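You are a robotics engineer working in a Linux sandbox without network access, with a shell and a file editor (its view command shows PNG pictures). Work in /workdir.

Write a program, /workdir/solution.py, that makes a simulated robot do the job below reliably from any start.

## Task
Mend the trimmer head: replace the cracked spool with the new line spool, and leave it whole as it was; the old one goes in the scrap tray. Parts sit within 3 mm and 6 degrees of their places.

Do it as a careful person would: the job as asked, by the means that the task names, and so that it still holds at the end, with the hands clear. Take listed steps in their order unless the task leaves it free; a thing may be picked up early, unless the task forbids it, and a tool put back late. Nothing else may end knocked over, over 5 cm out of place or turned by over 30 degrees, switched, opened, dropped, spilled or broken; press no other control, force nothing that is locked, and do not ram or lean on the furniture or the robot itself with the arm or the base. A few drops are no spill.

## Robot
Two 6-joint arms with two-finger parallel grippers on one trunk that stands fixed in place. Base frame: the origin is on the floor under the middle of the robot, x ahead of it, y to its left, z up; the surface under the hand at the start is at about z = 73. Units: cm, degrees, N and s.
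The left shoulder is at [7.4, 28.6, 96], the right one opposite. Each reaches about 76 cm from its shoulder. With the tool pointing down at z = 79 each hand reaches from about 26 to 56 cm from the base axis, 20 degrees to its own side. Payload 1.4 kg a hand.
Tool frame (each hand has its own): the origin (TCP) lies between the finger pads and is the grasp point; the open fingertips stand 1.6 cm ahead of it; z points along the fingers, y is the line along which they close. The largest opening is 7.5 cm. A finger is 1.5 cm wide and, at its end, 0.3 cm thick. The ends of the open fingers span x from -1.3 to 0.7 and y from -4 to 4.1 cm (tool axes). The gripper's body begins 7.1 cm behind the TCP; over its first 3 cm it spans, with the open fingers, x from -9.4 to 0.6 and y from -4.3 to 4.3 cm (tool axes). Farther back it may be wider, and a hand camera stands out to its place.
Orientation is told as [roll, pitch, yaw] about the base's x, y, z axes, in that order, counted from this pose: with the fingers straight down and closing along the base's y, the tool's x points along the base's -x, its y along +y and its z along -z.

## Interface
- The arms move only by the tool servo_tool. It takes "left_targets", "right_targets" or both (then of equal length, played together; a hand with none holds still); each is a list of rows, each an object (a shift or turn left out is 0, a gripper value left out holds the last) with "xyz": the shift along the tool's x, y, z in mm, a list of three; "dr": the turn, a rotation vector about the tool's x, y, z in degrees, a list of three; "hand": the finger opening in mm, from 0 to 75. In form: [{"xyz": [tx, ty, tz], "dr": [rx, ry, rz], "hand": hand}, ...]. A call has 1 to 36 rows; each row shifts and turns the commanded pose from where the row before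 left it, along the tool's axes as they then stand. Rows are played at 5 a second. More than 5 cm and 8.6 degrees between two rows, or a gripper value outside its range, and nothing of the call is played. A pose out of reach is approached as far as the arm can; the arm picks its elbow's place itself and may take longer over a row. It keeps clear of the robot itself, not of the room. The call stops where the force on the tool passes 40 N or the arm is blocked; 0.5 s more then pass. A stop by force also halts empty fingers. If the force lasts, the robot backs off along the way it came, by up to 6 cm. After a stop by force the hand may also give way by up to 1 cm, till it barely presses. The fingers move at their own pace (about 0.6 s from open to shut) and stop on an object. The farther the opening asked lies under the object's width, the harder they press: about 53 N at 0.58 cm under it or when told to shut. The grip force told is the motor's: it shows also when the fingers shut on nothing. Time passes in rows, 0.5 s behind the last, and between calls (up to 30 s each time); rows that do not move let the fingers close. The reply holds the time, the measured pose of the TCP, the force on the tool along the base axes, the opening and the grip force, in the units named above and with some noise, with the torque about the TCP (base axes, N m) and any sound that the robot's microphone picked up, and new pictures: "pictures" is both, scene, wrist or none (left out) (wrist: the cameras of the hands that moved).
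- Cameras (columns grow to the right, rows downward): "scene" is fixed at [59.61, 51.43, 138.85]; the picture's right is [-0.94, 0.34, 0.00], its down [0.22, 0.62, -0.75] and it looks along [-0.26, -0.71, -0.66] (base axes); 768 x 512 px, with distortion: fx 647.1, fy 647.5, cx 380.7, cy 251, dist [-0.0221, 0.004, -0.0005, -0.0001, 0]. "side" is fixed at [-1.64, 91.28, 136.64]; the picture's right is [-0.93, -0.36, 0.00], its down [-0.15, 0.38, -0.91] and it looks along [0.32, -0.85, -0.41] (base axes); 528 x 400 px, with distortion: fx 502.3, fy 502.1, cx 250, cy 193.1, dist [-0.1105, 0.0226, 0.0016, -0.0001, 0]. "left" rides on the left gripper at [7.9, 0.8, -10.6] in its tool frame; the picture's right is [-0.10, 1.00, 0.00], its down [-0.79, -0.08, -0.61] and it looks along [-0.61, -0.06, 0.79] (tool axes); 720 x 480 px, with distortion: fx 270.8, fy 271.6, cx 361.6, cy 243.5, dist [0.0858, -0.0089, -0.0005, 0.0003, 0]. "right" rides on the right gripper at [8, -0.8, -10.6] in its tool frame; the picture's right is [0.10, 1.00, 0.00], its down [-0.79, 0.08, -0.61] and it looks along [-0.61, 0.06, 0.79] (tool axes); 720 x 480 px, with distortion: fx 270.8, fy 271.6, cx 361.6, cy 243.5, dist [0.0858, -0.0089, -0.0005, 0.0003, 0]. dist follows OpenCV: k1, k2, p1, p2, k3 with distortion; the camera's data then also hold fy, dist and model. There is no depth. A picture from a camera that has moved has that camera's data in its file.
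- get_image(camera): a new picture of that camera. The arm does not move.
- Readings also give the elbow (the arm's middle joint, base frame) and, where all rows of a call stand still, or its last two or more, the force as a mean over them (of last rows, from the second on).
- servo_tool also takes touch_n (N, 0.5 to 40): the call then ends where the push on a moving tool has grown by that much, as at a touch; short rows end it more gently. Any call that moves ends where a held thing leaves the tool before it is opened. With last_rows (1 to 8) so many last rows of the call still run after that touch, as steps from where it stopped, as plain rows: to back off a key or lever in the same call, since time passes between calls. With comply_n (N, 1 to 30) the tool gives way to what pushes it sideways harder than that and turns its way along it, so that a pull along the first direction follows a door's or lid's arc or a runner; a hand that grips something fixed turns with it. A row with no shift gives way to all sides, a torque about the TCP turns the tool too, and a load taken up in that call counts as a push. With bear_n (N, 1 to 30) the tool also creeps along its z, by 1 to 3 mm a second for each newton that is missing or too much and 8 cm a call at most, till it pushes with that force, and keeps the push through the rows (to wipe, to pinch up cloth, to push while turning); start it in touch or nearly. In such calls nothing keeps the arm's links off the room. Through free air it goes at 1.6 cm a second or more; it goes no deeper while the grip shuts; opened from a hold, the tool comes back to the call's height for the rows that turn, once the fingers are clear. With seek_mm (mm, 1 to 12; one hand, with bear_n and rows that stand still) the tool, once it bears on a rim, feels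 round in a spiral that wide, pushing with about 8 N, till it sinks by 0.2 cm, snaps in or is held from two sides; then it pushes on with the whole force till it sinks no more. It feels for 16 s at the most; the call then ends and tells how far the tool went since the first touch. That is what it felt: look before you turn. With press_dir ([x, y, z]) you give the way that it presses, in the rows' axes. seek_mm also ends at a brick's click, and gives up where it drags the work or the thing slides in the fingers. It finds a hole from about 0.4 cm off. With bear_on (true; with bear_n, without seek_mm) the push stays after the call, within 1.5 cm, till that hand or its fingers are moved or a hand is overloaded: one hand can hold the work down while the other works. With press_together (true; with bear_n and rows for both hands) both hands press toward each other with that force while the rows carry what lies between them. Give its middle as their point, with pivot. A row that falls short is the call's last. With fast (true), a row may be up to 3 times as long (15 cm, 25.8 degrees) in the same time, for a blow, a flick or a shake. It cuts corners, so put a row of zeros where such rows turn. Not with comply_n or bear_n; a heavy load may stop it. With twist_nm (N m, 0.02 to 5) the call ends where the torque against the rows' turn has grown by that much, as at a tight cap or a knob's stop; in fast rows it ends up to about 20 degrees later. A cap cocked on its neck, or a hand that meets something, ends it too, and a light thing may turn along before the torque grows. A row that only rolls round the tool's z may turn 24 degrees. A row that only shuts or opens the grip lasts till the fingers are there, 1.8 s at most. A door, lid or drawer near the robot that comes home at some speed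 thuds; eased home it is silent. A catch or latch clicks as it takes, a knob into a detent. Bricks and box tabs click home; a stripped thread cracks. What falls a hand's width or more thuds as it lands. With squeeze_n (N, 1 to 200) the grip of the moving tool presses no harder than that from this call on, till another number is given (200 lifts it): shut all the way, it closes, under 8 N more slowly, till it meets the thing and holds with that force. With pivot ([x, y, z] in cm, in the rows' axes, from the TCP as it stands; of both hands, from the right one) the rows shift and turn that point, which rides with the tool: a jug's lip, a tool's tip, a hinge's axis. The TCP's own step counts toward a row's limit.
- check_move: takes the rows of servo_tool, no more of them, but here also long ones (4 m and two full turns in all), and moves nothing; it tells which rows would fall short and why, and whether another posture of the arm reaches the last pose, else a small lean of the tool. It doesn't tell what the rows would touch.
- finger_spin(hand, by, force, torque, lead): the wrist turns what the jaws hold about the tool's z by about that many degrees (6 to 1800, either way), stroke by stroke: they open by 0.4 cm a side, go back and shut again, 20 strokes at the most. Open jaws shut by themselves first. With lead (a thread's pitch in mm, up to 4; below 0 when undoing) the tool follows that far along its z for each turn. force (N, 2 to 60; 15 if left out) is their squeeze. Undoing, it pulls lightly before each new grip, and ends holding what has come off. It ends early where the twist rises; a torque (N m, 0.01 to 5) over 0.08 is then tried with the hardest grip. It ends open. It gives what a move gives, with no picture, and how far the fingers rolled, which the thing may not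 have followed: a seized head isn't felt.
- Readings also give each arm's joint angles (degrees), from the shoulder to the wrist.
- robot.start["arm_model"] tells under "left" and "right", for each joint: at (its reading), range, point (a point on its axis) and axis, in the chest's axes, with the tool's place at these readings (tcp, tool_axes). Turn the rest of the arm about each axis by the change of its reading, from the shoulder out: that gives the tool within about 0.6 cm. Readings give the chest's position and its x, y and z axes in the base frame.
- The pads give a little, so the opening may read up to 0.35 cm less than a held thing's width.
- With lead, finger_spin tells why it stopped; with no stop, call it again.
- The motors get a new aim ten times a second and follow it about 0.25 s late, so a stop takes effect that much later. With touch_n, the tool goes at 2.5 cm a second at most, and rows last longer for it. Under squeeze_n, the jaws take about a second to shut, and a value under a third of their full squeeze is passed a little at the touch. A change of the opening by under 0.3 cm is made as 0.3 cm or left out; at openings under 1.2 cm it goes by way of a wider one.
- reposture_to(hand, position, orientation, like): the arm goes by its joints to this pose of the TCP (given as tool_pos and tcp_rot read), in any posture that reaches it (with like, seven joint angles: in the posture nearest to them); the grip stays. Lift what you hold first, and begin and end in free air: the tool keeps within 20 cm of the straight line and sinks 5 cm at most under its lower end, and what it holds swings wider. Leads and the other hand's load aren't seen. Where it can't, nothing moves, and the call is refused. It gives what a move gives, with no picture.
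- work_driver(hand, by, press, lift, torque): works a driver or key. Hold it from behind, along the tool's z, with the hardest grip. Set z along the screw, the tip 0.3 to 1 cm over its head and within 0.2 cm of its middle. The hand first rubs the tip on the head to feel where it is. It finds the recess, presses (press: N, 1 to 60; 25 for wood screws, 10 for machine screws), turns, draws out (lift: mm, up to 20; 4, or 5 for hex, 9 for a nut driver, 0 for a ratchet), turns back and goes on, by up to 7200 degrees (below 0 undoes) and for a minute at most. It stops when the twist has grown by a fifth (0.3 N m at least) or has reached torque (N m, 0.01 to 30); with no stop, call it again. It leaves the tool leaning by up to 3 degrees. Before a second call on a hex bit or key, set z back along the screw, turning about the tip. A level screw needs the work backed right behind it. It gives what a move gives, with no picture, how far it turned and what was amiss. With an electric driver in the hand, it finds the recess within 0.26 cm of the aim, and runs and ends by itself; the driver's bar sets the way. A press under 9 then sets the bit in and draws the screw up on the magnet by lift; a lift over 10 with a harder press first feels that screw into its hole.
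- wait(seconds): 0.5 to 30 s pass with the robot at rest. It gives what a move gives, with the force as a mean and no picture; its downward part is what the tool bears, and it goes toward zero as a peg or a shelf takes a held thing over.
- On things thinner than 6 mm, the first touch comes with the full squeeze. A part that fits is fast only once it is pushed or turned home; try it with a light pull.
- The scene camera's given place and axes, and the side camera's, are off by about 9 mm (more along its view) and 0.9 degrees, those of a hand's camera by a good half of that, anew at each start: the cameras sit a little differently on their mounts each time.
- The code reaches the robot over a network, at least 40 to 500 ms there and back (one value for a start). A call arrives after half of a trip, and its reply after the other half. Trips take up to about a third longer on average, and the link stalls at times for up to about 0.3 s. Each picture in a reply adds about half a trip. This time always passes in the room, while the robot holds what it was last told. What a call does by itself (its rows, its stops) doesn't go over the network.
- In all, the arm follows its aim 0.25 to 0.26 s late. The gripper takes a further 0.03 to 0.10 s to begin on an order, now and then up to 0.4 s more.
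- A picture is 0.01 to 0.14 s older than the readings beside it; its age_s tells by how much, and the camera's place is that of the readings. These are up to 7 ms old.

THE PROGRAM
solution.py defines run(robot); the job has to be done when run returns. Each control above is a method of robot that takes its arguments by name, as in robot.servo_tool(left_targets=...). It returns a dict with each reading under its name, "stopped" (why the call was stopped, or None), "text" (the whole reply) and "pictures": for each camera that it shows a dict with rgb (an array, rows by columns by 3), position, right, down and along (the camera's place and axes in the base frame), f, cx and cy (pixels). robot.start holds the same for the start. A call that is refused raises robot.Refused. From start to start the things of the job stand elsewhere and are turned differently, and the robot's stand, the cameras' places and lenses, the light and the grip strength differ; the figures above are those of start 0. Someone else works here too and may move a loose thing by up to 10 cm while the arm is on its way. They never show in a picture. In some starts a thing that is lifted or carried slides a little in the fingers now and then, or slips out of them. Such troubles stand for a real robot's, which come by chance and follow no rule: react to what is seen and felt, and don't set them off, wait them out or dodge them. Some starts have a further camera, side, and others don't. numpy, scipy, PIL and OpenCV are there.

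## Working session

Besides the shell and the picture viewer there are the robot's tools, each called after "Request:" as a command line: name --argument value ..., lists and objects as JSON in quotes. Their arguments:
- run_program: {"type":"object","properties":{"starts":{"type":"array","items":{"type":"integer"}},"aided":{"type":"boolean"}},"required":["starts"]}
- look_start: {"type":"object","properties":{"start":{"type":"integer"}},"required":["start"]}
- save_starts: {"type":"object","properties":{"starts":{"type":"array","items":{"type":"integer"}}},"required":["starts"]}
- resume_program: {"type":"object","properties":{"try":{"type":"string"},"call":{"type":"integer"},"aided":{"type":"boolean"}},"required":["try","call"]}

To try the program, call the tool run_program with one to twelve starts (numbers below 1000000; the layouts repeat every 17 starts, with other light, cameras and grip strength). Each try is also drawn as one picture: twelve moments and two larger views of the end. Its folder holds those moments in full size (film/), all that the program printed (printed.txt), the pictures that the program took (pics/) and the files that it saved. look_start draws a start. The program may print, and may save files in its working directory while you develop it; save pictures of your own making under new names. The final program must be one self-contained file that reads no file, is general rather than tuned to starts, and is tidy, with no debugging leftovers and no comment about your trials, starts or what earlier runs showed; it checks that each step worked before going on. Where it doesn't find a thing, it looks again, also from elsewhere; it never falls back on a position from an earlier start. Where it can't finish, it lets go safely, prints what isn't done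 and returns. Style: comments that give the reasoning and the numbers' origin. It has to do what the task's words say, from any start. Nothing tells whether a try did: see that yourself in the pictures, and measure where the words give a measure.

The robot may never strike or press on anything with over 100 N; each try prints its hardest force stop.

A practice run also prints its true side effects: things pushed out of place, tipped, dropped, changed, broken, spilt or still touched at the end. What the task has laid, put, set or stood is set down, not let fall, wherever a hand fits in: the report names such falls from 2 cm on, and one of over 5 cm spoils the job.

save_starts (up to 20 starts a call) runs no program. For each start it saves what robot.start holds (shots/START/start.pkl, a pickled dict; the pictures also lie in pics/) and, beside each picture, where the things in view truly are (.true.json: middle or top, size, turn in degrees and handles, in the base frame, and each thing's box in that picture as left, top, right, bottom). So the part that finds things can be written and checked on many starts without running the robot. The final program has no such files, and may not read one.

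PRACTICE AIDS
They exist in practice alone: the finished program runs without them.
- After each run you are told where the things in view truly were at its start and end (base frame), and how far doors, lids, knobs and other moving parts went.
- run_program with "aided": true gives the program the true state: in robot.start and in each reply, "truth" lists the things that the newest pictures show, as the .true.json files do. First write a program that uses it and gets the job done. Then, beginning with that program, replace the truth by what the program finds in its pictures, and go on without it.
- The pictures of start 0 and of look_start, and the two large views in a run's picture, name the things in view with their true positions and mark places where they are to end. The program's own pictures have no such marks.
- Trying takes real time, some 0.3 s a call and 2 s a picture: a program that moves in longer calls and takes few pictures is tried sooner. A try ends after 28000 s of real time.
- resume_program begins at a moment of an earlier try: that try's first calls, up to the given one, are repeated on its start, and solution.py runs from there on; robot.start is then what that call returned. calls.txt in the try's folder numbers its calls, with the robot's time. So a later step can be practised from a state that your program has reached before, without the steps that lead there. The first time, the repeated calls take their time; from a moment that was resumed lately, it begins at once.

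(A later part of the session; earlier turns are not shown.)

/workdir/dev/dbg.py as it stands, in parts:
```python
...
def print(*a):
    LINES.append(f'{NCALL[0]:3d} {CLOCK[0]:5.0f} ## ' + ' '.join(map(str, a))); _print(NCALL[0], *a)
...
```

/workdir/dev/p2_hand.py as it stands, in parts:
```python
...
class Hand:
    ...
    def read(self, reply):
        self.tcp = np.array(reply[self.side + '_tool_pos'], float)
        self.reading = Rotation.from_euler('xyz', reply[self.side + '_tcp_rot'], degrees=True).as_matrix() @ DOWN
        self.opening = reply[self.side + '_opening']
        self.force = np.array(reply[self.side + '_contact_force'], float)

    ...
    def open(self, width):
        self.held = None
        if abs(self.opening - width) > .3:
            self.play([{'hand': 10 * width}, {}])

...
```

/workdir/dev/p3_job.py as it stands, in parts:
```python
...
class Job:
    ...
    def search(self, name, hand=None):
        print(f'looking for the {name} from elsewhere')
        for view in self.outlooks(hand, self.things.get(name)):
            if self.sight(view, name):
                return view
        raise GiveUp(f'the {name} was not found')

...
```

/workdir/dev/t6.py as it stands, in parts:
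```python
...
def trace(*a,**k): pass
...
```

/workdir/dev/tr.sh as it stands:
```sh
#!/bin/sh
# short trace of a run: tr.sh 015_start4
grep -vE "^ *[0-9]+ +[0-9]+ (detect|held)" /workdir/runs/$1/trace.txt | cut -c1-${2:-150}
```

View /workdir/runs/015_start9/film.png

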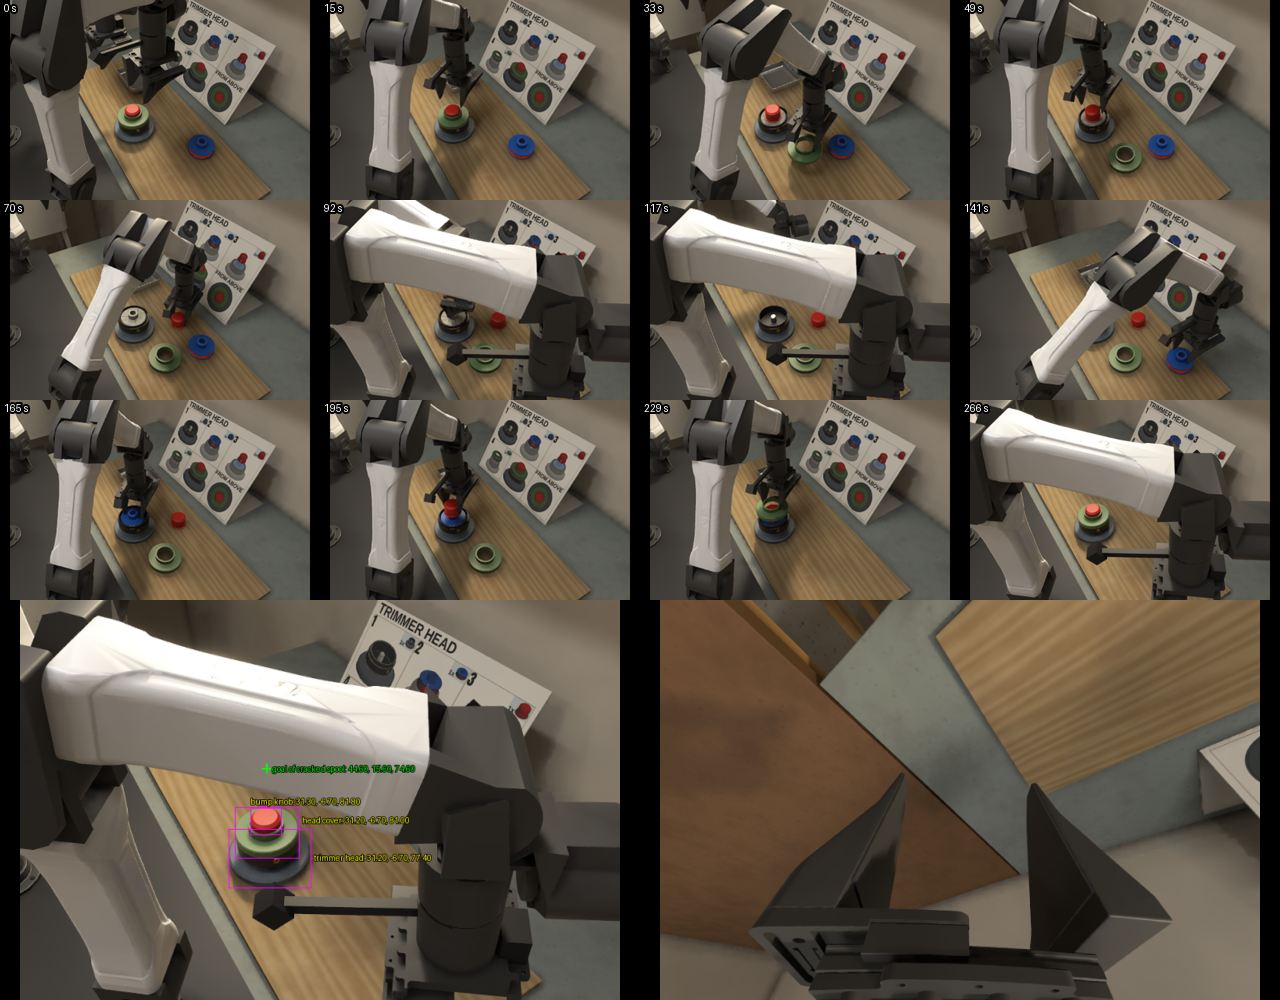

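```bash
cd /workdir/runs; for d in 015_*; do echo $d; grep -E " (pull|settle|tray|!!|##|grip) " $d/trace.txt | cut -c1-110 | sed -E 's/^ *[0-9]+ +[0-9]+ //' | tr '\n' ';' | sed -E 's/ +/ /g; s/\(\[[^)]*\)//g'; echo; done
```

```text
015_start10
grip cover left [ 0. 0. -20.] 4.81;!! pop [] [35.75, 2.77, 85.46];grip knob left [ 0. 0. -30.] 2.92;grip cracked spool left [ 0. 0. -40.] 0.15;place 0.29 tray [47.1 24.05 74.6 ] 10;tray #85 0.87 [47.1 23.6] -88 ;place 0.49 tray [47.1 23.6 74.56] 0;tray #90 0.96 [47.55 23.6 ] -90 ;place 0.9 tray [47.55 23.6 74.56] -10;tray #100 0.9 [47.55 23.6 ] -86 ;grip new spool right [ 0. -5. 10.] 3.06;settle off [-0.02 -0. 0.03] tilt 0.35;grip knob left [ 0. 0. -20.] 2.24;settle off [-0.02 0.06 0.14] tilt 0.31;grip cover left [ 0. 0. -20.] 0.64;settle off [0.03 0. 0.05] tilt 0.51;grip cover left [ 0. 0. -40.] 0.0;!! snap stopped in row 10 (left hand): the force on the tool changed by as much as was asked; the [;pull rise 0.17 pull 12.9 opening 5.74;settle off [ 0.01 -0.05 -0.09] tilt 0.54;
015_start4
grip cover right [ 0. -5. 30.] 2.99;!! pop [] [35.59, -2.1, 85.29];grip knob right [ 0. -5. 30.] 1.55;grip cracked spool left [ 0. -10. -40.] 3.52;place 0.66 tray [48.9 15.95 74.6 ] 20;tray #86 0.81 [49.35 15.95] -92 ;place 0.63 tray [49.35 15.95 74.68] 20;tray #91 0.91 [49.35 16.85] 86 ;place 0.67 tray [49.35 16.85 74.68] 20;tray #101 0.81 [48.9 16.4] -90 ;grip new spool right [ 0. 0. 20.] 2.11;settle off [-0.11 -0.02 0.11] tilt 0.55;grip knob right [ 0. -5. 30.] 0.47;## the knob is not where it was;grip knob right [ 0. -10. 20.] 7.21;settle off [-0.03 0.06 -0.01] tilt 0.44;grip cover right [ 0. 0. 20.] 0.59;settle off [ 0.06 -0.01 0.06] tilt 0.67;grip cover right [ 0. 0. 40.] 0.01;!! snap stopped in row 10 (right hand): the force on the tool changed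 by as much as was asked; the [;pull rise 0.25 pull 10.2 opening 5.74;settle off [ 0.05 -0.02 -0.07] tilt 0.67;
015_start5
grip cover right [ 0. -15. 30.] 5.89;!! pop [] [44.34, 2.01, 86.12];grip knob right [ 0. -15. 30.] 7.09;grip cracked spool left [ 0. -20. -30.] 9.17;place 4.07 tray [57.45 20.9 74.6 ] 10;tray #90 0.72 [58.35 20.45] 86 ;place 8.0 tray [58.35 20.45 75.06] 10;tray #96 0.82 [57.9 21.8] 84 ;place 5.06 tray [57.4 21.85 75.06] 20;tray #106 0.76 [57.45 21.35] 86 ;grip new spool right [ -0. -15. 10.] 6.76;settle off [ 0.02 0.07 -0.02] tilt 0.27;grip knob right [ 0. -15. 30.] 4.68;settle off [0.03 0.07 0.04] tilt 0.86;grip cover right [ 0. -15. 30.] 4.73;settle off [0.06 0.02 0.02] tilt 0.72;grip cover right [ 0. -20. 40.] 2.78;!! snap stopped in row 11 (right hand): the force on the tool changed by as much as was asked; the [;pull rise 0.2 pull 10.2 opening 5.73;settle off [ 0.03 0.05 -0.1 ] tilt 0.71;
015_start6
grip cover right [ -0. -10. 50.] 5.52;!! pop [] [36.17, -7.61, 85.04];grip knob right [ 0. 0. 20.] 2.27;grip cracked spool left [ 0. -10. -50.] 5.06;place 0.81 tray [45.75 20.9 74.6 ] 30;tray #85 0.87 [45.75 20.9 ] -88 ;place 0.78 tray [45.75 20.9 74.59] 30;tray #90 0.85 [45.75 20.9 ] -90 ;place 0.72 tray [45.75 20.9 74.59] 30;tray #100 0.81 [45.75 20.45] -90 ;grip new spool right [ -0. -10. 10.] 3.52;settle off [-0.05 -0.11 0.11] tilt 0.7;grip knob right [ 0. 0. 20.] 0.18;settle off [-0.05 -0.13 -0.17] tilt 1.97;grip cover right [ -0. -10. 50.] 1.49;settle off [0.03 0.07 0.02] tilt 0.33;grip cover right [ 0. 0. 40.] 0.01;!! snap stopped in row 10 (right hand): the force on the tool changed by as much as was asked; the [;pull rise 0.14 pull 12.1 opening 5.73;settle off [ 0.03 0.03 -0.08] tilt 0.66;
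015_start8
grip cover left [ 0. -5. -80.] 3.79;!! pop [] [39.26, 1.64, 85.53];grip knob left [ 0. -10. -50.] 4.21;grip cracked spool left [ -0. -5. -40.] 0.5;place 0.3 tray [40.35 24.05 74.6 ] 30;tray #85 0.75 [40.35 24.05] -88 ;place 0.28 tray [40.35 24.05 74.62] 30;tray #91 0.93 [40.35 24.5 ] -90 ;place 0.3 tray [40.35 24.5 74.62] 30;tray #108 0.82 [39.9 24.5] 86 ;grip new spool right [ 0. -10. 20.] 3.53;settle off [-0. -0.06 0.08] tilt 0.53;grip knob left [ -0. -5. -40.] 2.35;settle off [-0.01 -0.08 0.08] tilt 1.25;grip cover left [ 0. -5. -80.] 1.3;settle off [-0.01 -0.01 0.02] tilt 1.02;grip cover left [ -0. -5. -40.] 0.17;!! snap stopped in row 10 (left hand): the force on the tool changed by as much as was asked; the [;pull rise 0.27 pull 7.5 opening 5.72;settle off [ 0.04 -0. -0.12] tilt 0.74;
015_start9
grip cover right [ 0. 0. 30.] 1.88;!! pop [] [30.94, -5.97, 85.49];grip knob right [ 0. -5. 30.] 1.57;grip cracked spool left [ 0. -5. -50.] 2.51;place 0.27 tray [45.3 15.95 74.6 ] 20;tray #85 0.74 [43.95 14.6 ] -84 ;place 0.25 tray [43.95 14.6 74.88] 20;tray #90 0.92 [44.4 15.5] -92 ;place 0.26 tray [44.4 15.5 74.88] 20;tray #100 0.88 [44.4 15.5] -90 ;grip new spool right [ 0. 0. 10.] 2.16;## the new spool is not where it was;grip new spool right [0. 0. 0.] 0.21;settle off [-0.01 0.07 0.06] tilt 0.33;grip knob right [ 0. -5. 30.] 0.46;settle off [0.06 0.02 0.02] tilt 0.73;grip cover right [ 0. 0. 30.] 0.19;settle off [0.04 0.06 0.06] tilt 0.43;grip cover right [ 0. 0. 40.] 0.01;!! snap stopped in row 8 (right hand): the force on the tool changed by as much as was asked; the [;pull rise 0.26 pull 10.2 opening 5.74;settle off [ 0.03 0.05 -0.09] tilt 0.36;
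```

Request:
run_program --starts '[12,13,14,15,16,19,20,21,22,23,24,25]' --aided true

```text
start 12: the program ran to its end; ended at 273 s after 181 calls; force stops 0; side effects: none; picture: runs/016_start12/film.png
truly, at the start (base frame, cm): trimmer head middle [29.5, -6.5, 77.4], turned -117.0 degrees; new line spool middle [26.3, -31.5, 76.2], turned -179.0 degrees; bump knob middle [29.5, -6.5, 81.8], turned -117.0 degrees; head cover middle [29.5, -6.5, 81.0], turned -117.0 degrees; scrap tray top [43.2, 15.9, 74.6], turned 88.0 degrees; trimmer head board middle [34.9, -5.7, 73.6], turned -92.0 degrees; scrap tray middle [43.2, 15.9, 75.6], turned -92.0 degrees; trimmer head leaflet middle [64.1, 0.3, 86.3], turned -91.0 degrees
truly, at the end (base frame, cm): trimmer head middle [29.5, -6.5, 77.4], turned -117.0 degrees; new line spool middle [29.5, -6.5, 79.6], turned -78.0 degrees; bump knob middle [29.5, -6.5, 81.8], turned -116.0 degrees; head cover middle [29.5, -6.5, 81.0], turned -117.0 degrees; cracked spool middle [43.3, 15.5, 76.6], turned -87.0 degrees; scrap tray top [43.2, 15.9, 74.6], turned 88.0 degrees; scrap tray middle [43.2, 15.9, 75.6], turned -92.0 degrees
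83 the new spool is not where it was

start 13: the program ran to its end; ended at 257 s after 177 calls; force stops 0; side effects: none; picture: runs/016_start13/film.png
truly, at the start (base frame, cm): trimmer head middle [41.2, -4.7, 77.4], turned -111.0 degrees; new line spool middle [47.2, -25.5, 76.2], turned 30.0 degrees; bump knob middle [41.2, -4.7, 81.8], turned -111.0 degrees; head cover middle [41.2, -4.7, 81.0], turned -111.0 degrees; scrap tray top [53.8, 21.4, 74.6], turned 91.0 degrees; trimmer head board middle [46.5, -0.6, 73.6], turned -89.0 degrees; scrap tray middle [53.8, 21.4, 75.6], turned -89.0 degrees
truly, at the end (base frame, cm): trimmer head middle [41.2, -4.7, 77.4], turned -111.0 degrees; new line spool middle [41.3, -4.7, 79.6], turned 51.0 degrees; bump knob middle [41.3, -4.7, 81.8], turned -111.0 degrees; head cover middle [41.2, -4.7, 81.0], turned -110.0 degrees; cracked spool middle [53.1, 21.7, 76.6], turned -81.0 degrees; scrap tray top [53.8, 21.4, 74.6], turned 91.0 degrees

start 14: the program ran to its end; ended at 296 s after 175 calls; force stops 0; side effects: none; picture: runs/016_start14/film.png
truly, at the start (base frame, cm): trimmer head middle [34.3, -7.4, 77.4], turned -71.0 degrees; new line spool middle [35.2, -29.9, 76.2], turned 24.0 degrees; bump knob middle [34.3, -7.4, 81.8], turned -71.0 degrees; head cover middle [34.3, -7.4, 81.0], turned -71.0 degrees; scrap tray top [37.1, 17.0, 74.6], turned 91.0 degrees; trimmer head board middle [30.1, -5.1, 73.6], turned -89.0 degrees; scrap tray middle [37.1, 17.0, 75.6], turned -89.0 degrees; trimmer head leaflet middle [62.3, -14.4, 86.3], turned -93.0 degrees
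truly, at the end (base frame, cm): trimmer head middle [34.3, -7.3, 77.4], turned -71.0 degrees; new line spool middle [34.2, -7.3, 79.6], turned 53.0 degrees; bump knob middle [34.2, -7.4, 81.8], turned -72.0 degrees; head cover middle [34.3, -7.3, 81.0], turned -71.0 degrees; cracked spool middle [36.9, 17.3, 76.6], turned -49.0 degrees; scrap tray top [37.1, 17.1, 74.6], turned 91.0 degrees; scrap tray middle [37.1, 17.1, 75.6], turned -89.0 degrees

start 15: the program ran to its end; ended at 283 s after 178 calls; force stops 0; side effects: none; picture: runs/016_start15/film.png
truly, at the start (base frame, cm): trimmer head middle [45.8, 0.3, 77.4], turned -107.0 degrees; new line spool middle [57.9, -24.2, 76.2], turned -37.0 degrees; bump knob middle [45.8, 0.3, 81.8], turned -107.0 degrees; head cover middle [45.8, 0.3, 81.0], turned -107.0 degrees; scrap tray top [57.5, 25.4, 74.6], turned 92.0 degrees; trimmer head board middle [50.7, 3.2, 73.6], turned -88.0 degrees; scrap tray middle [57.5, 25.4, 75.6], turned -88.0 degrees
truly, at the end (base frame, cm): trimmer head middle [45.8, 0.3, 77.4], turned -107.0 degrees; new line spool middle [45.8, 0.2, 79.6], turned -16.0 degrees; bump knob middle [45.8, 0.3, 81.8], turned -108.0 degrees; head cover middle [45.8, 0.3, 81.0], turned -108.0 degrees; cracked spool middle [57.2, 25.2, 76.6], turned -87.0 degrees; scrap tray top [57.5, 25.4, 74.6], turned 92.0 degrees

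start 16: the program ran to its end; ended at 267 s after 180 calls; force stops 0; side effects: none; picture: runs/016_start16/film.png
truly, at the start (base frame, cm): trimmer head middle [30.8, -5.9, 77.4], turned -83.0 degrees; new line spool middle [30.4, -22.3, 76.2], turned -163.0 degrees; bump knob middle [30.8, -5.9, 81.8], turned -83.0 degrees; head cover middle [30.8, -5.9, 81.0], turned -83.0 degrees; scrap tray top [45.7, 15.9, 74.6], turned 90.0 degrees; trimmer head board middle [38.1, -6.1, 73.6], turned -90.0 degrees; scrap tray middle [45.7, 15.9, 75.6], turned -90.0 degrees; trimmer head leaflet middle [68.3, 0.3, 86.3], turned -90.0 degrees
truly, at the end (base frame, cm): trimmer head middle [30.8, -5.9, 77.4], turned -83.0 degrees; new line spool middle [30.8, -5.9, 79.6], turned -153.0 degrees; bump knob middle [30.8, -5.9, 81.8], turned -83.0 degrees; head cover middle [30.8, -5.9, 81.0], turned -83.0 degrees; cracked spool middle [45.5, 16.1, 76.6], turned -64.0 degrees; scrap tray top [45.7, 15.9, 74.6], turned 90.0 degrees; scrap tray middle [45.7, 15.9, 75.6], turned -90.0 degrees
109 the knob is not where it was

start 19: the program ran to its end; ended at 289 s after 176 calls; force stops 0; side effects: none; picture: runs/016_start19/film.png
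truly, at the start (base frame, cm): trimmer head middle [36.8, -5.1, 77.4], turned -87.0 degrees; new line spool middle [36.4, -28.3, 76.2], turned 142.0 degrees; bump knob middle [36.8, -5.1, 81.8], turned -87.0 degrees; head cover middle [36.8, -5.1, 81.0], turned -87.0 degrees; scrap tray top [47.0, 14.4, 74.6], turned 90.0 degrees; scrap tray middle [47.0, 14.4, 75.6], turned -90.0 degrees; trimmer head board middle [39.5, -7.6, 73.6], turned -90.0 degrees
truly, at the end (base frame, cm): trimmer head middle [36.8, -5.0, 77.4], turned -87.0 degrees; new line spool middle [36.9, -5.0, 79.6], turned 162.0 degrees; bump knob middle [36.8, -5.0, 81.8], turned -86.0 degrees; head cover middle [36.8, -5.0, 81.0], turned -87.0 degrees; cracked spool middle [46.9, 14.4, 76.6], turned -77.0 degrees; scrap tray top [47.0, 14.4, 74.6], turned 90.0 degrees

start 20: the program ran to its end; ended at 281 s after 195 calls; force stops 0; side effects: none; picture: runs/016_start20/film.png
truly, at the start (base frame, cm): trimmer head middle [47.0, -13.2, 77.4], turned -93.0 degrees; new line spool middle [42.9, -33.8, 76.2], turned 79.0 degrees; bump knob middle [47.0, -13.2, 81.8], turned -93.0 degrees; head cover middle [47.0, -13.2, 81.0], turned -93.0 degrees; scrap tray top [53.8, 15.3, 74.6], turned 92.0 degrees; trimmer head board middle [46.9, -6.9, 73.6], turned -88.0 degrees; scrap tray middle [53.8, 15.3, 75.6], turned -88.0 degrees
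truly, at the end (base frame, cm): trimmer head middle [47.0, -13.2, 77.4], turned -93.0 degrees; new line spool middle [47.1, -13.2, 79.6], turned 71.0 degrees; bump knob middle [47.0, -13.1, 81.8], turned -93.0 degrees; head cover middle [47.0, -13.2, 81.0], turned -93.0 degrees; cracked spool middle [53.6, 15.2, 76.6], turned -68.0 degrees; scrap tray top [53.8, 15.3, 74.6], turned 92.0 degrees

start 21: the program ran to its end; ended at 261 s after 175 calls; force stops 0; side effects: none; picture: runs/016_start21/film.png
truly, at the start (base frame, cm): trimmer head middle [35.9, -2.2, 77.4], turned -109.0 degrees; new line spool middle [35.0, -21.1, 76.2], turned -143.0 degrees; bump knob middle [35.9, -2.2, 81.8], turned -109.0 degrees; head cover middle [35.9, -2.2, 81.0], turned -109.0 degrees; scrap tray top [49.3, 16.7, 74.6], turned 88.0 degrees; trimmer head board middle [41.0, -5.0, 73.6], turned -92.0 degrees; scrap tray middle [49.3, 16.7, 75.6], turned -92.0 degrees; trimmer head leaflet middle [71.5, -1.8, 86.3], turned -89.0 degrees
truly, at the end (base frame, cm): trimmer head middle [35.9, -2.2, 77.4], turned -109.0 degrees; new line spool middle [35.9, -2.1, 79.6], turned -123.0 degrees; bump knob middle [36.0, -2.2, 81.8], turned -109.0 degrees; head cover middle [35.9, -2.2, 81.0], turned -109.0 degrees; cracked spool middle [49.5, 17.0, 76.6], turned -90.0 degrees; scrap tray top [49.3, 16.7, 74.6], turned 88.0 degrees

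start 22: the program ran to its end; ended at 318 s after 180 calls; force stops 0; side effects: none; picture: runs/016_start22/film.png
truly, at the start (base frame, cm): trimmer head middle [44.9, 0.2, 77.4], turned -113.0 degrees; new line spool middle [42.9, -24.6, 76.2], turned -166.0 degrees; bump knob middle [44.9, 0.2, 81.8], turned -113.0 degrees; head cover middle [44.9, 0.2, 81.0], turned -113.0 degrees; scrap tray top [57.9, 21.6, 74.6], turned 89.0 degrees; trimmer head board middle [49.9, -0.2, 73.6], turned -91.0 degrees; scrap tray middle [57.9, 21.6, 75.6], turned -91.0 degrees
truly, at the end (base frame, cm): trimmer head middle [44.9, 0.2, 77.4], turned -113.0 degrees; new line spool middle [44.9, 0.3, 79.6], turned -146.0 degrees; bump knob middle [44.8, 0.3, 81.8], turned -112.0 degrees; head cover middle [44.9, 0.2, 81.0], turned -112.0 degrees; cracked spool middle [58.0, 21.7, 76.6], turned -92.0 degrees; scrap tray top [57.9, 21.6, 74.6], turned 89.0 degrees

start 23: the program ran to its end; ended at 275 s after 174 calls; force stops 0; side effects: none; picture: runs/016_start23/film.png
truly, at the start (base frame, cm): trimmer head middle [36.3, -6.5, 77.4], turned -91.0 degrees; new line spool middle [49.7, -23.8, 76.2], turned -162.0 degrees; bump knob middle [36.3, -6.5, 81.8], turned -91.0 degrees; head cover middle [36.3, -6.5, 81.0], turned -91.0 degrees; scrap tray top [46.2, 20.7, 74.6], turned 92.0 degrees; trimmer head board middle [39.5, -1.6, 73.6], turned -88.0 degrees; scrap tray middle [46.2, 20.7, 75.6], turned -88.0 degrees
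truly, at the end (base frame, cm): trimmer head middle [36.3, -6.5, 77.4], turned -91.0 degrees; new line spool middle [36.3, -6.5, 79.6], turned -141.0 degrees; bump knob middle [36.3, -6.5, 81.8], turned -90.0 degrees; head cover middle [36.3, -6.5, 81.0], turned -91.0 degrees; cracked spool middle [46.1, 20.9, 76.6], turned -61.0 degrees; scrap tray top [46.2, 20.7, 74.6], turned 92.0 degrees; scrap tray middle [46.2, 20.7, 75.6], turned -88.0 degrees

start 24: the program ran to its end; ended at 277 s after 173 calls; force stops 0; side effects: none; picture: runs/016_start24/film.png
truly, at the start (base frame, cm): trimmer head middle [31.7, 6.4, 77.4], turned -102.0 degrees; new line spool middle [43.5, -19.6, 76.2], turned -106.0 degrees; bump knob middle [31.7, 6.4, 81.8], turned -102.0 degrees; head cover middle [31.7, 6.4, 81.0], turned -102.0 degrees; scrap tray top [44.1, 25.9, 74.6], turned 87.0 degrees; scrap tray middle [44.1, 25.9, 75.6], turned -93.0 degrees; trimmer head board middle [35.4, 4.3, 73.6], turned -93.0 degrees; trimmer head leaflet middle [66.3, -1.6, 86.3], turned -88.0 degrees
truly, at the end (base frame, cm): trimmer head middle [31.8, 6.4, 77.4], turned -102.0 degrees; new line spool middle [31.8, 6.4, 79.6], turned -76.0 degrees; bump knob middle [31.8, 6.4, 81.8], turned -102.0 degrees; head cover middle [31.8, 6.4, 81.0], turned -101.0 degrees; cracked spool middle [43.9, 27.2, 76.6], turned -73.0 degrees; scrap tray top [44.1, 25.9, 74.6], turned 87.0 degrees; scrap tray middle [44.1, 25.9, 75.6], turned -93.0 degrees

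start 25: the program ran to its end; ended at 258 s after 173 calls; force stops 0; side effects: none; picture: runs/016_start25/film.png
truly, at the start (base frame, cm): trimmer head middle [39.2, 2.1, 77.4], turned -68.0 degrees; new line spool middle [34.2, -23.8, 76.2], turned 89.0 degrees; bump knob middle [39.2, 2.1, 81.8], turned -68.0 degrees; head cover middle [39.2, 2.1, 81.0], turned -68.0 degrees; scrap tray top [40.3, 24.4, 74.6], turned 89.0 degrees; trimmer head board middle [32.5, 2.5, 73.6], turned -91.0 degrees; scrap tray middle [40.3, 24.4, 75.6], turned -91.0 degrees; trimmer head leaflet middle [62.6, -1.3, 86.3], turned -88.0 degrees
truly, at the end (base frame, cm): trimmer head middle [39.2, 2.1, 77.4], turned -68.0 degrees; new line spool middle [39.2, 2.1, 79.6], turned 111.0 degrees; bump knob middle [39.2, 2.0, 81.8], turned -68.0 degrees; head cover middle [39.2, 2.1, 81.0], turned -67.0 degrees; cracked spool middle [40.4, 24.6, 76.6], turned -37.0 degrees; scrap tray top [40.3, 24.4, 74.6], turned 89.0 degrees; scrap tray middle [40.3, 24.4, 75.6], turned -91.0 degrees
```

```bash
cd /workdir/dev && cat > sm.py <<'EOF'
import sys,glob,re,pickle,numpy as np
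for d in sorted(sum([glob.glob(f'/workdir/runs/{int(a):03d}_*') for a in sys.argv[1:]],[]),key=lambda d:(d.split('/')[-1][:3],int(d.split('start')[-1]))):
    T=open(d+'/trace.txt').read().split('\n'); g=lambda k:[l for l in T if re.match(r' *\d+ +\d+ '+k,l)]
    pull=[l.split()[6] for l in g('pull')]
    tray=[float(l.split()[4]) for l in g('tray')]
    held=[float(re.search(r' e (\S+)',l).group(1)) for l in g('held')]
    tilt=[float(re.search(r' tilt (\S+)',l).group(1)) for l in g('held')]
    fails=sum(float(re.search(r' e (\S+)',l).group(1))<.62 for l in g('detect'))
    st=[(np.linalg.norm(np.array(re.search(r'\[(.*)\]',l).group(1).split(),float)),float(l.split()[-1])) for l in g('settle')]
    snd=''.join('s' if 'snap' in l else 'p' if 'pop' in l else '['+l[10:70]+']' for l in g('!!'))
    print(d.split('/')[-1],'pull',*pull,'tray',min(tray,default=0),'held',min(held,default=0),'tilt',max(tilt,default=0),'fails',fails,'settle',np.max(st,0).round(2) if st else '','grips',''.join(l.split('[')[0].split()[-1][0] for l in g('grip')),'aligns',len(g('align')),snd,'|'.join(l[13:] for l in g('##')))
EOF
python sm.py 15 16
```

```text
015_start4 pull 10.2 tray 0.81 held 0.65 tilt 1.37 fails 1 settle [0.16 0.67] grips rrlrrrrr aligns 8 ps the knob is not where it was
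015_start5 pull 10.2 tray 0.72 held 0.64 tilt 1.37 fails 4 settle [0.12 0.86] grips rrlrrrr aligns 7 ps 
015_start6 pull 12.1 tray 0.81 held 0.65 tilt 1.27 fails 0 settle [0.22 1.97] grips rrlrrrr aligns 6 ps 
015_start8 pull 7.5 tray 0.75 held 0.65 tilt 1.13 fails 7 settle [0.13 1.25] grips lllrlll aligns 6 ps 
015_start9 pull 10.2 tray 0.74 held 0.69 tilt 1.13 fails 1 settle [0.11 0.73] grips rrlrrrrr aligns 6 ps the new spool is not where it was
015_start10 pull 12.9 tray 0.87 held 0.69 tilt 0.97 fails 0 settle [0.15 0.54] grips lllrlll aligns 7 ps 
016_start12 pull 11.3 tray 0.76 held 0.7 tilt 1.22 fails 3 settle [0.15 0.72] grips rrlrrrrr aligns 6 ps the new spool is not where it was
016_start13 pull 11.9 tray 0.73 held 0.62 tilt 1.17 fails 0 settle [0.18 1.07] grips rrlrrrr aligns 6 ps 
016_start14 pull 10.6 tray 0.72 held 0.57 tilt 0.95 fails 3 settle [0.14 0.38] grips rrlrrrr aligns 7 ps 
016_start15 pull 11.7 tray 0.64 held 0.62 tilt 1.19 fails 3 settle [0.12 0.48] grips rrlrrrr aligns 7 ps 
016_start16 pull 9.3 tray 0.73 held 0.65 tilt 1.52 fails 4 settle [0.11 0.44] grips rrlrrrrr aligns 6 ps the knob is not where it was
016_start19 pull 11.9 tray 0.75 held 0.6 tilt 1.61 fails 12 settle [0.12 0.64] grips rrlrrrr aligns 7 ps 
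016_start20 pull 10.7 tray 0.7 held 0.68 tilt 1.07 fails 0 settle [0.27 0.5 ] grips rrrlrrrr aligns 6 ps 
016_start21 pull 11.6 tray 0.71 held 0.5 tilt 1.25 fails 0 settle [0.13 0.9 ] grips rrlrrrr aligns 6 ps 
016_start22 pull 8.8 tray 0.73 held 0.56 tilt 1.22 fails 11 settle [0.14 0.69] grips rllrlrr aligns 8 ps 
016_start23 pull 10.6 tray 0.72 held 0.67 tilt 0.96 fails 0 settle [0.13 0.6 ] grips rrlrrrr aligns 6 ps 
016_start24 pull 12.3 tray 0.81 held 0.68 tilt 1.49 fails 1 settle [0.12 0.58] grips lllrlll aligns 6 ps 
016_start25 pull 9.4 tray 0.73 held 0.67 tilt 1.3 fails 0 settle [0.18 0.82] grips lllrlll aligns 6 ps 
```

Request:
run_program --starts '[2,17,18,26,27,28,29,30,31,32,33,34]' --aided true

```text
start 2: the program ran to its end; ended at 258 s after 173 calls; force stops 0; side effects: none; picture: runs/017_start2/film.png
truly, at the start (base frame, cm): trimmer head middle [36.8, -5.1, 77.4], turned -87.0 degrees; new line spool middle [36.4, -28.3, 76.2], turned 142.0 degrees; bump knob middle [36.8, -5.1, 81.8], turned -87.0 degrees; head cover middle [36.8, -5.1, 81.0], turned -87.0 degrees; scrap tray top [47.0, 14.4, 74.6], turned 90.0 degrees; trimmer head board middle [39.5, -7.6, 73.6], turned -90.0 degrees; scrap tray middle [47.0, 14.4, 75.6], turned -90.0 degrees; trimmer head leaflet middle [70.6, -7.2, 86.3], turned -96.0 degrees
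truly, at the end (base frame, cm): trimmer head middle [36.8, -5.1, 77.4], turned -87.0 degrees; new line spool middle [36.7, -5.0, 79.6], turned 161.0 degrees; bump knob middle [36.7, -5.1, 81.8], turned -86.0 degrees; head cover middle [36.8, -5.1, 81.0], turned -85.0 degrees; cracked spool middle [47.0, 14.1, 76.6], turned -76.0 degrees; scrap tray top [47.0, 14.4, 74.6], turned 90.0 degrees

start 17: the program ran to its end; ended at 251 s after 173 calls; force stops 0; side effects: none; picture: runs/017_start17/film.png
truly, at the start (base frame, cm): trimmer head middle [47.6, -9.0, 77.4], turned -103.0 degrees; new line spool middle [33.1, -26.4, 76.2], turned -163.0 degrees; bump knob middle [47.6, -9.0, 81.8], turned -103.0 degrees; head cover middle [47.6, -9.0, 81.0], turned -103.0 degrees; scrap tray top [48.5, 8.5, 74.6], turned 91.0 degrees; trimmer head board middle [41.5, -13.7, 73.6], turned -89.0 degrees; scrap tray middle [48.5, 8.5, 75.6], turned -89.0 degrees; trimmer head leaflet middle [70.0, -5.1, 86.3], turned -92.0 degrees
truly, at the end (base frame, cm): trimmer head middle [47.6, -9.0, 77.4], turned -103.0 degrees; new line spool middle [47.7, -9.0, 79.6], turned -153.0 degrees; bump knob middle [47.7, -8.9, 81.8], turned -104.0 degrees; head cover middle [47.6, -9.0, 81.0], turned -104.0 degrees; cracked spool middle [48.7, 7.2, 76.6], turned -93.0 degrees; scrap tray top [48.5, 8.5, 74.6], turned 91.0 degrees; trimmer head board middle [41.5, -13.7, 73.6], turned -89.0 degrees

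start 18: the program ran to its end; ended at 263 s after 173 calls; force stops 0; side effects: none; picture: runs/017_start18/film.png
truly, at the start (base frame, cm): trimmer head middle [44.9, 8.3, 77.4], turned -49.0 degrees; new line spool middle [42.5, -7.9, 76.2], turned 105.0 degrees; bump knob middle [44.9, 8.3, 81.8], turned -49.0 degrees; head cover middle [44.9, 8.3, 81.0], turned -49.0 degrees; scrap tray top [52.9, 26.9, 74.6], turned 88.0 degrees; trimmer head board middle [44.8, 5.1, 73.6], turned -92.0 degrees; scrap tray middle [52.9, 26.9, 75.6], turned -92.0 degrees
truly, at the end (base frame, cm): trimmer head middle [44.9, 8.3, 77.4], turned -49.0 degrees; new line spool middle [45.0, 8.3, 79.6], turned 114.0 degrees; bump knob middle [45.0, 8.3, 81.8], turned -49.0 degrees; head cover middle [44.9, 8.3, 81.0], turned -46.0 degrees; cracked spool middle [52.6, 27.2, 76.6], turned -43.0 degrees; scrap tray top [52.9, 26.9, 74.6], turned 88.0 degrees; scrap tray middle [52.9, 26.9, 75.6], turned -92.0 degrees

start 26: the program ran to its end; ended at 306 s after 174 calls; force stops 0; side effects: none; picture: runs/017_start26/film.png
truly, at the start (base frame, cm): trimmer head middle [31.1, -6.8, 77.4], turned -102.0 degrees; new line spool middle [44.6, -25.4, 76.2], turned 129.0 degrees; bump knob middle [31.1, -6.8, 81.8], turned -102.0 degrees; head cover middle [31.1, -6.8, 81.0], turned -102.0 degrees; scrap tray top [44.6, 15.6, 74.6], turned 89.0 degrees; trimmer head board middle [36.8, -6.3, 73.6], turned -91.0 degrees; scrap tray middle [44.6, 15.6, 75.6], turned -91.0 degrees; trimmer head leaflet middle [67.3, -0.5, 86.3], turned -89.0 degrees
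truly, at the end (base frame, cm): trimmer head middle [31.2, -6.7, 77.4], turned -102.0 degrees; new line spool middle [31.2, -6.7, 79.6], turned 159.0 degrees; bump knob middle [31.2, -6.7, 81.8], turned -101.0 degrees; head cover middle [31.2, -6.7, 81.0], turned -101.0 degrees; cracked spool middle [44.3, 15.8, 76.6], turned -82.0 degrees; scrap tray top [44.6, 15.6, 74.6], turned 89.0 degrees; scrap tray middle [44.6, 15.6, 75.6], turned -91.0 degrees

start 27: the program ran to its end; ended at 274 s after 182 calls; force stops 0; side effects: none; picture: runs/017_start27/film.png
truly, at the start (base frame, cm): trimmer head middle [36.1, 2.9, 77.4], turned -115.0 degrees; new line spool middle [38.4, -23.6, 76.2], turned -153.0 degrees; bump knob middle [36.1, 2.9, 81.8], turned -115.0 degrees; head cover middle [36.1, 2.9, 81.0], turned -115.0 degrees; scrap tray top [47.8, 23.6, 74.6], turned 90.0 degrees; trimmer head board middle [40.3, 1.6, 73.6], turned -90.0 degrees; scrap tray middle [47.8, 23.6, 75.6], turned -90.0 degrees
truly, at the end (base frame, cm): trimmer head middle [36.1, 2.9, 77.4], turned -115.0 degrees; new line spool middle [36.1, 2.8, 79.6], turned -153.0 degrees; bump knob middle [36.0, 2.8, 81.8], turned -115.0 degrees; head cover middle [36.1, 2.9, 81.0], turned -115.0 degrees; cracked spool middle [47.6, 23.6, 76.6], turned -55.0 degrees; scrap tray top [47.8, 23.6, 74.6], turned 90.0 degrees; scrap tray middle [47.8, 23.6, 75.6], turned -90.0 degrees
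135 the cover is not where it was

start 28: the program ran to its end; ended at 269 s after 169 calls; force stops 0; side effects: none; picture: runs/017_start28/film.png
truly, at the start (base frame, cm): trimmer head middle [23.7, 21.3, 77.4], turned -34.0 degrees; new line spool middle [38.0, 15.3, 76.2], turned -60.0 degrees; bump knob middle [23.8, 21.3, 81.8], turned -35.0 degrees; head cover middle [23.7, 21.3, 81.0], turned -34.0 degrees; scrap tray top [12.5, 49.0, 74.6], turned 134.0 degrees; trimmer head board middle [22.2, 28.1, 73.6], turned -46.0 degrees; trimmer head leaflet middle [39.0, 54.0, 86.3], turned -48.0 degrees; scrap tray middle [12.5, 49.0, 75.6], turned -46.0 degrees
truly, at the end (base frame, cm): trimmer head middle [23.7, 21.3, 77.4], turned -34.0 degrees; new line spool middle [23.7, 21.3, 79.6], turned -60.0 degrees; bump knob middle [23.8, 21.3, 81.8], turned -36.0 degrees; head cover middle [23.7, 21.3, 81.0], turned -33.0 degrees; cracked spool middle [11.0, 50.6, 76.6], turned 56.0 degrees; scrap tray top [12.5, 49.0, 74.6], turned 134.0 degrees; trimmer head leaflet middle [39.0, 54.0, 86.3], turned -48.0 degrees; scrap tray middle [12.5, 49.0, 75.6], turned -46.0 degrees; trimmer head board middle [22.2, 28.1, 73.6], turned -46.0 degrees

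start 29: the program ran to its end; ended at 263 s after 173 calls; force stops 0; side effects: none; picture: runs/017_start29/film.png
truly, at the start (base frame, cm): trimmer head middle [29.5, -6.5, 77.4], turned -117.0 degrees; new line spool middle [26.3, -31.5, 76.2], turned -179.0 degrees; bump knob middle [29.5, -6.5, 81.8], turned -117.0 degrees; head cover middle [29.5, -6.5, 81.0], turned -117.0 degrees; scrap tray top [43.2, 16.0, 74.6], turned 88.0 degrees; trimmer head board middle [34.9, -5.7, 73.6], turned -92.0 degrees; scrap tray middle [43.2, 16.0, 75.6], turned -92.0 degrees; trimmer head leaflet middle [64.1, 0.4, 86.3], turned -91.0 degrees
truly, at the end (base frame, cm): trimmer head middle [29.5, -6.5, 77.4], turned -117.0 degrees; new line spool middle [29.6, -6.4, 79.6], turned 171.0 degrees; bump knob middle [29.6, -6.5, 81.8], turned -114.0 degrees; head cover middle [29.5, -6.5, 81.0], turned -117.0 degrees; cracked spool middle [43.1, 16.4, 76.6], turned -87.0 degrees; scrap tray top [43.2, 16.0, 74.6], turned 88.0 degrees; scrap tray middle [43.2, 16.0, 75.6], turned -92.0 degrees

start 30: the program ran to its end; ended at 286 s after 178 calls; force stops 0; side effects: none; picture: runs/017_start30/film.png
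truly, at the start (base frame, cm): trimmer head middle [41.2, -4.7, 77.4], turned -111.0 degrees; new line spool middle [47.2, -25.5, 76.2], turned 30.0 degrees; bump knob middle [41.2, -4.7, 81.8], turned -111.0 degrees; head cover middle [41.2, -4.7, 81.0], turned -111.0 degrees; scrap tray top [53.8, 21.5, 74.6], turned 91.0 degrees; trimmer head board middle [46.5, -0.6, 73.6], turned -89.0 degrees; scrap tray middle [53.8, 21.5, 75.6], turned -89.0 degrees
truly, at the end (base frame, cm): trimmer head middle [41.2, -4.7, 77.4], turned -111.0 degrees; new line spool middle [41.3, -4.7, 79.6], turned 51.0 degrees; bump knob middle [41.3, -4.7, 81.8], turned -111.0 degrees; head cover middle [41.2, -4.7, 81.0], turned -112.0 degrees; cracked spool middle [53.5, 21.7, 76.6], turned -81.0 degrees

start 31: the program ran to its end; ended at 322 s after 172 calls; force stops 0; side effects: none; picture: runs/017_start31/film.png
truly, at the start (base frame, cm): trimmer head middle [34.3, -7.4, 77.4], turned -71.0 degrees; new line spool middle [35.2, -29.9, 76.2], turned 24.0 degrees; bump knob middle [34.3, -7.4, 81.8], turned -71.0 degrees; head cover middle [34.3, -7.4, 81.0], turned -71.0 degrees; scrap tray top [37.1, 17.0, 74.6], turned 91.0 degrees; trimmer head board middle [30.1, -5.1, 73.6], turned -89.0 degrees; scrap tray middle [37.1, 17.0, 75.6], turned -89.0 degrees; trimmer head leaflet middle [62.3, -14.4, 86.3], turned -93.0 degrees
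truly, at the end (base frame, cm): trimmer head middle [34.3, -7.3, 77.4], turned -71.0 degrees; new line spool middle [34.3, -7.3, 79.6], turned 52.0 degrees; bump knob middle [34.3, -7.3, 81.8], turned -71.0 degrees; head cover middle [34.3, -7.3, 81.0], turned -73.0 degrees; cracked spool middle [36.8, 16.7, 76.6], turned -81.0 degrees; scrap tray top [37.1, 17.0, 74.6], turned 91.0 degrees; scrap tray middle [37.1, 17.0, 75.6], turned -89.0 degrees

start 32: the program ran to its end; ended at 304 s after 187 calls; force stops 0; side effects: none; picture: runs/017_start32/film.png
truly, at the start (base frame, cm): trimmer head middle [45.8, 0.3, 77.4], turned -107.0 degrees; new line spool middle [57.9, -24.2, 76.2], turned -37.0 degrees; bump knob middle [45.8, 0.3, 81.8], turned -107.0 degrees; head cover middle [45.8, 0.3, 81.0], turned -107.0 degrees; scrap tray top [57.5, 25.4, 74.6], turned 92.0 degrees; trimmer head board middle [50.7, 3.2, 73.6], turned -88.0 degrees; scrap tray middle [57.5, 25.4, 75.6], turned -88.0 degrees
truly, at the end (base frame, cm): trimmer head middle [45.8, 0.3, 77.4], turned -107.0 degrees; new line spool middle [45.8, 0.3, 79.6], turned -7.0 degrees; bump knob middle [45.8, 0.3, 81.8], turned -108.0 degrees; head cover middle [45.8, 0.3, 81.0], turned -107.0 degrees; cracked spool middle [57.2, 25.2, 76.6], turned -87.0 degrees; scrap tray top [57.5, 25.4, 74.6], turned 92.0 degrees
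85 the new spool is not where it was

start 33: the program ran to its end; ended at 291 s after 175 calls; force stops 0; side effects: none; picture: runs/017_start33/film.png
truly, at the start (base frame, cm): trimmer head middle [30.8, -6.0, 77.4], turned -83.0 degrees; new line spool middle [30.3, -22.3, 76.2], turned -163.0 degrees; bump knob middle [30.8, -6.0, 81.8], turned -83.0 degrees; head cover middle [30.8, -6.0, 81.0], turned -83.0 degrees; scrap tray top [45.7, 15.9, 74.6], turned 90.0 degrees; trimmer head board middle [38.1, -6.1, 73.6], turned -90.0 degrees; scrap tray middle [45.7, 15.9, 75.6], turned -90.0 degrees
truly, at the end (base frame, cm): trimmer head middle [30.8, -6.0, 77.4], turned -83.0 degrees; new line spool middle [30.9, -6.0, 79.6], turned -153.0 degrees; bump knob middle [30.8, -5.9, 81.8], turned -83.0 degrees; head cover middle [30.8, -6.0, 81.0], turned -83.0 degrees; cracked spool middle [45.3, 15.6, 76.6], turned -64.0 degrees; scrap tray top [45.7, 15.9, 74.6], turned 90.0 degrees; scrap tray middle [45.7, 15.9, 75.6], turned -90.0 degrees

start 34: the program ran to its end; ended at 311 s after 198 calls; force stops 0; side effects: none; picture: runs/017_start34/film.png
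truly, at the start (base frame, cm): trimmer head middle [47.6, -9.0, 77.4], turned -103.0 degrees; new line spool middle [33.1, -26.4, 76.2], turned -163.0 degrees; bump knob middle [47.6, -9.0, 81.8], turned -103.0 degrees; head cover middle [47.6, -9.0, 81.0], turned -103.0 degrees; scrap tray top [48.5, 8.5, 74.6], turned 91.0 degrees; trimmer head board middle [41.5, -13.7, 73.6], turned -89.0 degrees; scrap tray middle [48.5, 8.5, 75.6], turned -89.0 degrees; trimmer head leaflet middle [70.0, -5.1, 86.3], turned -92.0 degrees
truly, at the end (base frame, cm): trimmer head middle [47.6, -9.0, 77.4], turned -103.0 degrees; new line spool middle [47.7, -9.0, 79.6], turned -153.0 degrees; bump knob middle [47.6, -8.9, 81.8], turned -102.0 degrees; head cover middle [47.6, -9.0, 81.0], turned -102.0 degrees; cracked spool middle [47.8, 10.5, 76.6], turned -103.0 degrees; scrap tray top [48.5, 8.5, 74.6], turned 91.0 degrees; trimmer head board middle [41.5, -13.7, 73.6], turned -89.0 degrees
```

```bash
cd /workdir/dev && python sm.py 17 | cut -c1-170; ./tr.sh 017_start34 | sed -n 13,42p; ./tr.sh 016_start20 | sed -n 13,34p; grep -n "slipped" ../runs/*/trace.txt | cut -c1-120
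```

```text
017_start2 pull 11.3 tray 0.76 held 0.6 tilt 1.35 fails 0 settle [0.18 0.87] grips rrlrrrr aligns 7 ps 
017_start17 pull 10.0 tray 0.69 held 0.6 tilt 0.95 fails 0 settle [0.12 0.86] grips rrrrrrr aligns 7 ps 
017_start18 pull 14.7 tray 0.75 held 0.61 tilt 1.74 fails 0 settle [0.11 0.55] grips lllllll aligns 7 ps 
017_start26 pull 12.8 tray 0.82 held 0.65 tilt 1.41 fails 0 settle [0.12 0.29] grips rrlrrrr aligns 6 ps 
017_start27 pull 16.1 tray 0.84 held 0.64 tilt 1.21 fails 7 settle [0.16 0.69] grips lllrllll aligns 7 ps the cover is not where it was
017_start28 pull 8.3 tray 0.88 held 0.78 tilt 2.31 fails 3 settle [0.36 0.99] grips lllllll aligns 6 ps 
017_start29 pull 13.9 tray 0.75 held 0.66 tilt 1.57 fails 3 settle [0.1  0.77] grips rrlrrrr aligns 6 ps 
017_start30 pull 8.8 tray 0.82 held 0.58 tilt 2.24 fails 0 settle [0.22 0.96] grips lrlrrlr aligns 6 ps 
017_start31 pull 12.5 tray 0.82 held 0.64 tilt 1.13 fails 2 settle [0.13 0.55] grips rrlrrrr aligns 6 ps 
017_start32 pull 7.7 tray 0.76 held 0.59 tilt 1.31 fails 12 settle [0.11 1.2 ] grips rrlrrrrr aligns 8 ps the new spool is not where it was
017_start33 pull 13.9 tray 0.7 held 0.68 tilt 2.0 fails 12 settle [0.12 0.65] grips rrlrrrr aligns 7 ps 
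017_start34 pull 13.2 tray 0.68 held 0.61 tilt 1.42 fails 0 settle [0.09 0.63] grips rrrlrrrr aligns 6 ps 
 61    90 near [-0.02 -0.03  1.01] F [0.4 0.5 2. ]
 63    95 closed cracked spool [47.53 -8.2  82.43] 3.1 F [ 0.4 -0.4  2.8]
 66    98 place 7.56 tray [42.26 10.81 74.6 ] 10
 69   101 tray #88 0.8 [47.55 10.1 ] -84 ([48.5, 8.5, 75.6], -89.0)
 69   101 place 13.78 board [33.    2.   74.87] 10
 74   113 down [0.25 0.24 0.1 ] True F [-0.7 -0.2  2.5]
 78   117 tray #102 0.68 [45.3  10.55] -86 ([48.5, 8.5, 75.6], -89.0)
 78   117 grip cracked spool left [ -0.  -5. -40.] 2.42
 87   138 near [-0.02  0.03  0.86] F [ 0.6 -0.9  0.7]
 89   142 closed cracked spool [33.51  0.34 78.5 ] 3.1 F [1.1 0.1 2. ]
 92   146 place 0.21 tray [45.3  10.55 75.4 ] 10
 94   148 tray #126 0.77 [48.45  7.85] -92 ([48.5, 8.5, 75.6], -89.0)
 94   148 place 5.59 tray [48.    9.37 74.57] 70
 96   152 tray #131 1.0 [48.45  8.75] -88 ([48.5, 8.5, 75.6], -89.0)
 96   152 place 4.03 tray [47.9  10.23 74.57] -10
 99   164 down [ 0.05 -0.11 -0.03] True F [-2.4  1.5  0. ]
103   168 tray #141 0.88 [48.45  8.75] -90 ([48.5, 8.5, 75.6], -89.0)
103   168 grip new spool right [ -0. -10.  10.] 4.98
111   184 near [0.05 0.13 0.95] F [-3.  -0.3  0.9]
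113   188 closed new spool [ 33.27 -26.    78.46] 3.1 F [-0.1 -0.9  3.6]
116   192 place 2.22 housing [47.73 -7.99 78.29] 10
119   197 align [-0.05  0.31  5.03] 0.26 true [0.   0.4  5.13] 0
121   198 align [-0.23 -0.1   3.99] 1.34 true [-0.3   0.    4.03] 1
123   201 entry [0.02 0.   3.43] 0.22 F [ 4.8  1.3 -0.3]
125   206 seat [ 0.07  0.02 -0.02] 0.37 F [4.7 2.8 2.2]
129   210 settle off [ 0.05 -0.02 -0.05] tilt 0.44
129   210 grip knob right [  0. -10.  30.] 2.91
137   222 near [-0.01  0.01  0.97] F [-0.8  0.8  0.8]
139   226 closed knob [ 32.92 -10.1   77.03] 4.69 F [-0.6 -0.4  1. ]
142   229 place 2.18 housing [47.68 -8.25 80.51] 0
 61    84 near [-0.01 -0.06  0.92] F [-0.7  0.1  1.1]
 63    87 closed cracked spool [ 46.88 -13.41  81.41] 3.12 F [ 1.1 -1.1  4.3]
 66    91 place 21.59 board [37.  14.  73.7] 20
 72   102 down [0.05 0.18 0.44] True F [-3.1 -5.5  0.4]
 76   107 tray #95 0.7 [53.4  14.15] 8 ([53.8, 15.3, 75.6], -88.0)
 76   107 grip cracked spool left [  0. -15. -20.] 6.15
 85   126 near [0.   0.06 0.99] F [-1.2 -0.1  0.6]
 87   130 closed cracked spool [36.62 14.66 78.28] 3.12 F [-0.5  0.8  6. ]
 90   134 place 3.05 tray [53.4  14.15 74.61] 0
 92   136 tray #117 0.92 [54.3 14.6] -90 ([53.8, 15.3, 75.6], -88.0)
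 92   136 place 4.01 tray [53.8  14.6  74.43] 0
 94   139 tray #122 0.94 [53.85 15.05] -88 ([53.8, 15.3, 75.6], -88.0)
 94   139 place 3.1 tray [53.85 15.05 74.43] 0
 97   147 down [0.01 0.02 0.2 ] True F [-3.9  1.2 -0.6]
101   151 tray #132 0.74 [54.75 16.85] 0 ([53.8, 15.3, 75.6], -88.0)
101   151 grip new spool right [ -0.  -5. -10.] 3.28
109   166 near [ 0.03 -0.01  0.96] F [-1.6 -0.8  0. ]
111   170 closed new spool [ 42.9  -33.62  78.18] 3.12 F [-0.8  0.5  2.2]
114   174 place 1.1 housing [ 47.26 -13.23  77.12] -10
116   176 align [0.34 0.37 4.18] 1.29 true [0.3  0.4  4.23] 1
118   178 align [-0.09 -0.17  4.02] 1.1 true [-0.1  -0.1   4.03] 1
120   180 entry [0.01 0.07 3.72] 0.29 F [-3.2 -1.5 -0.5]
../runs/013_start2/trace.txt:52: 84   143 ## the new spool slipped from the fingers
```

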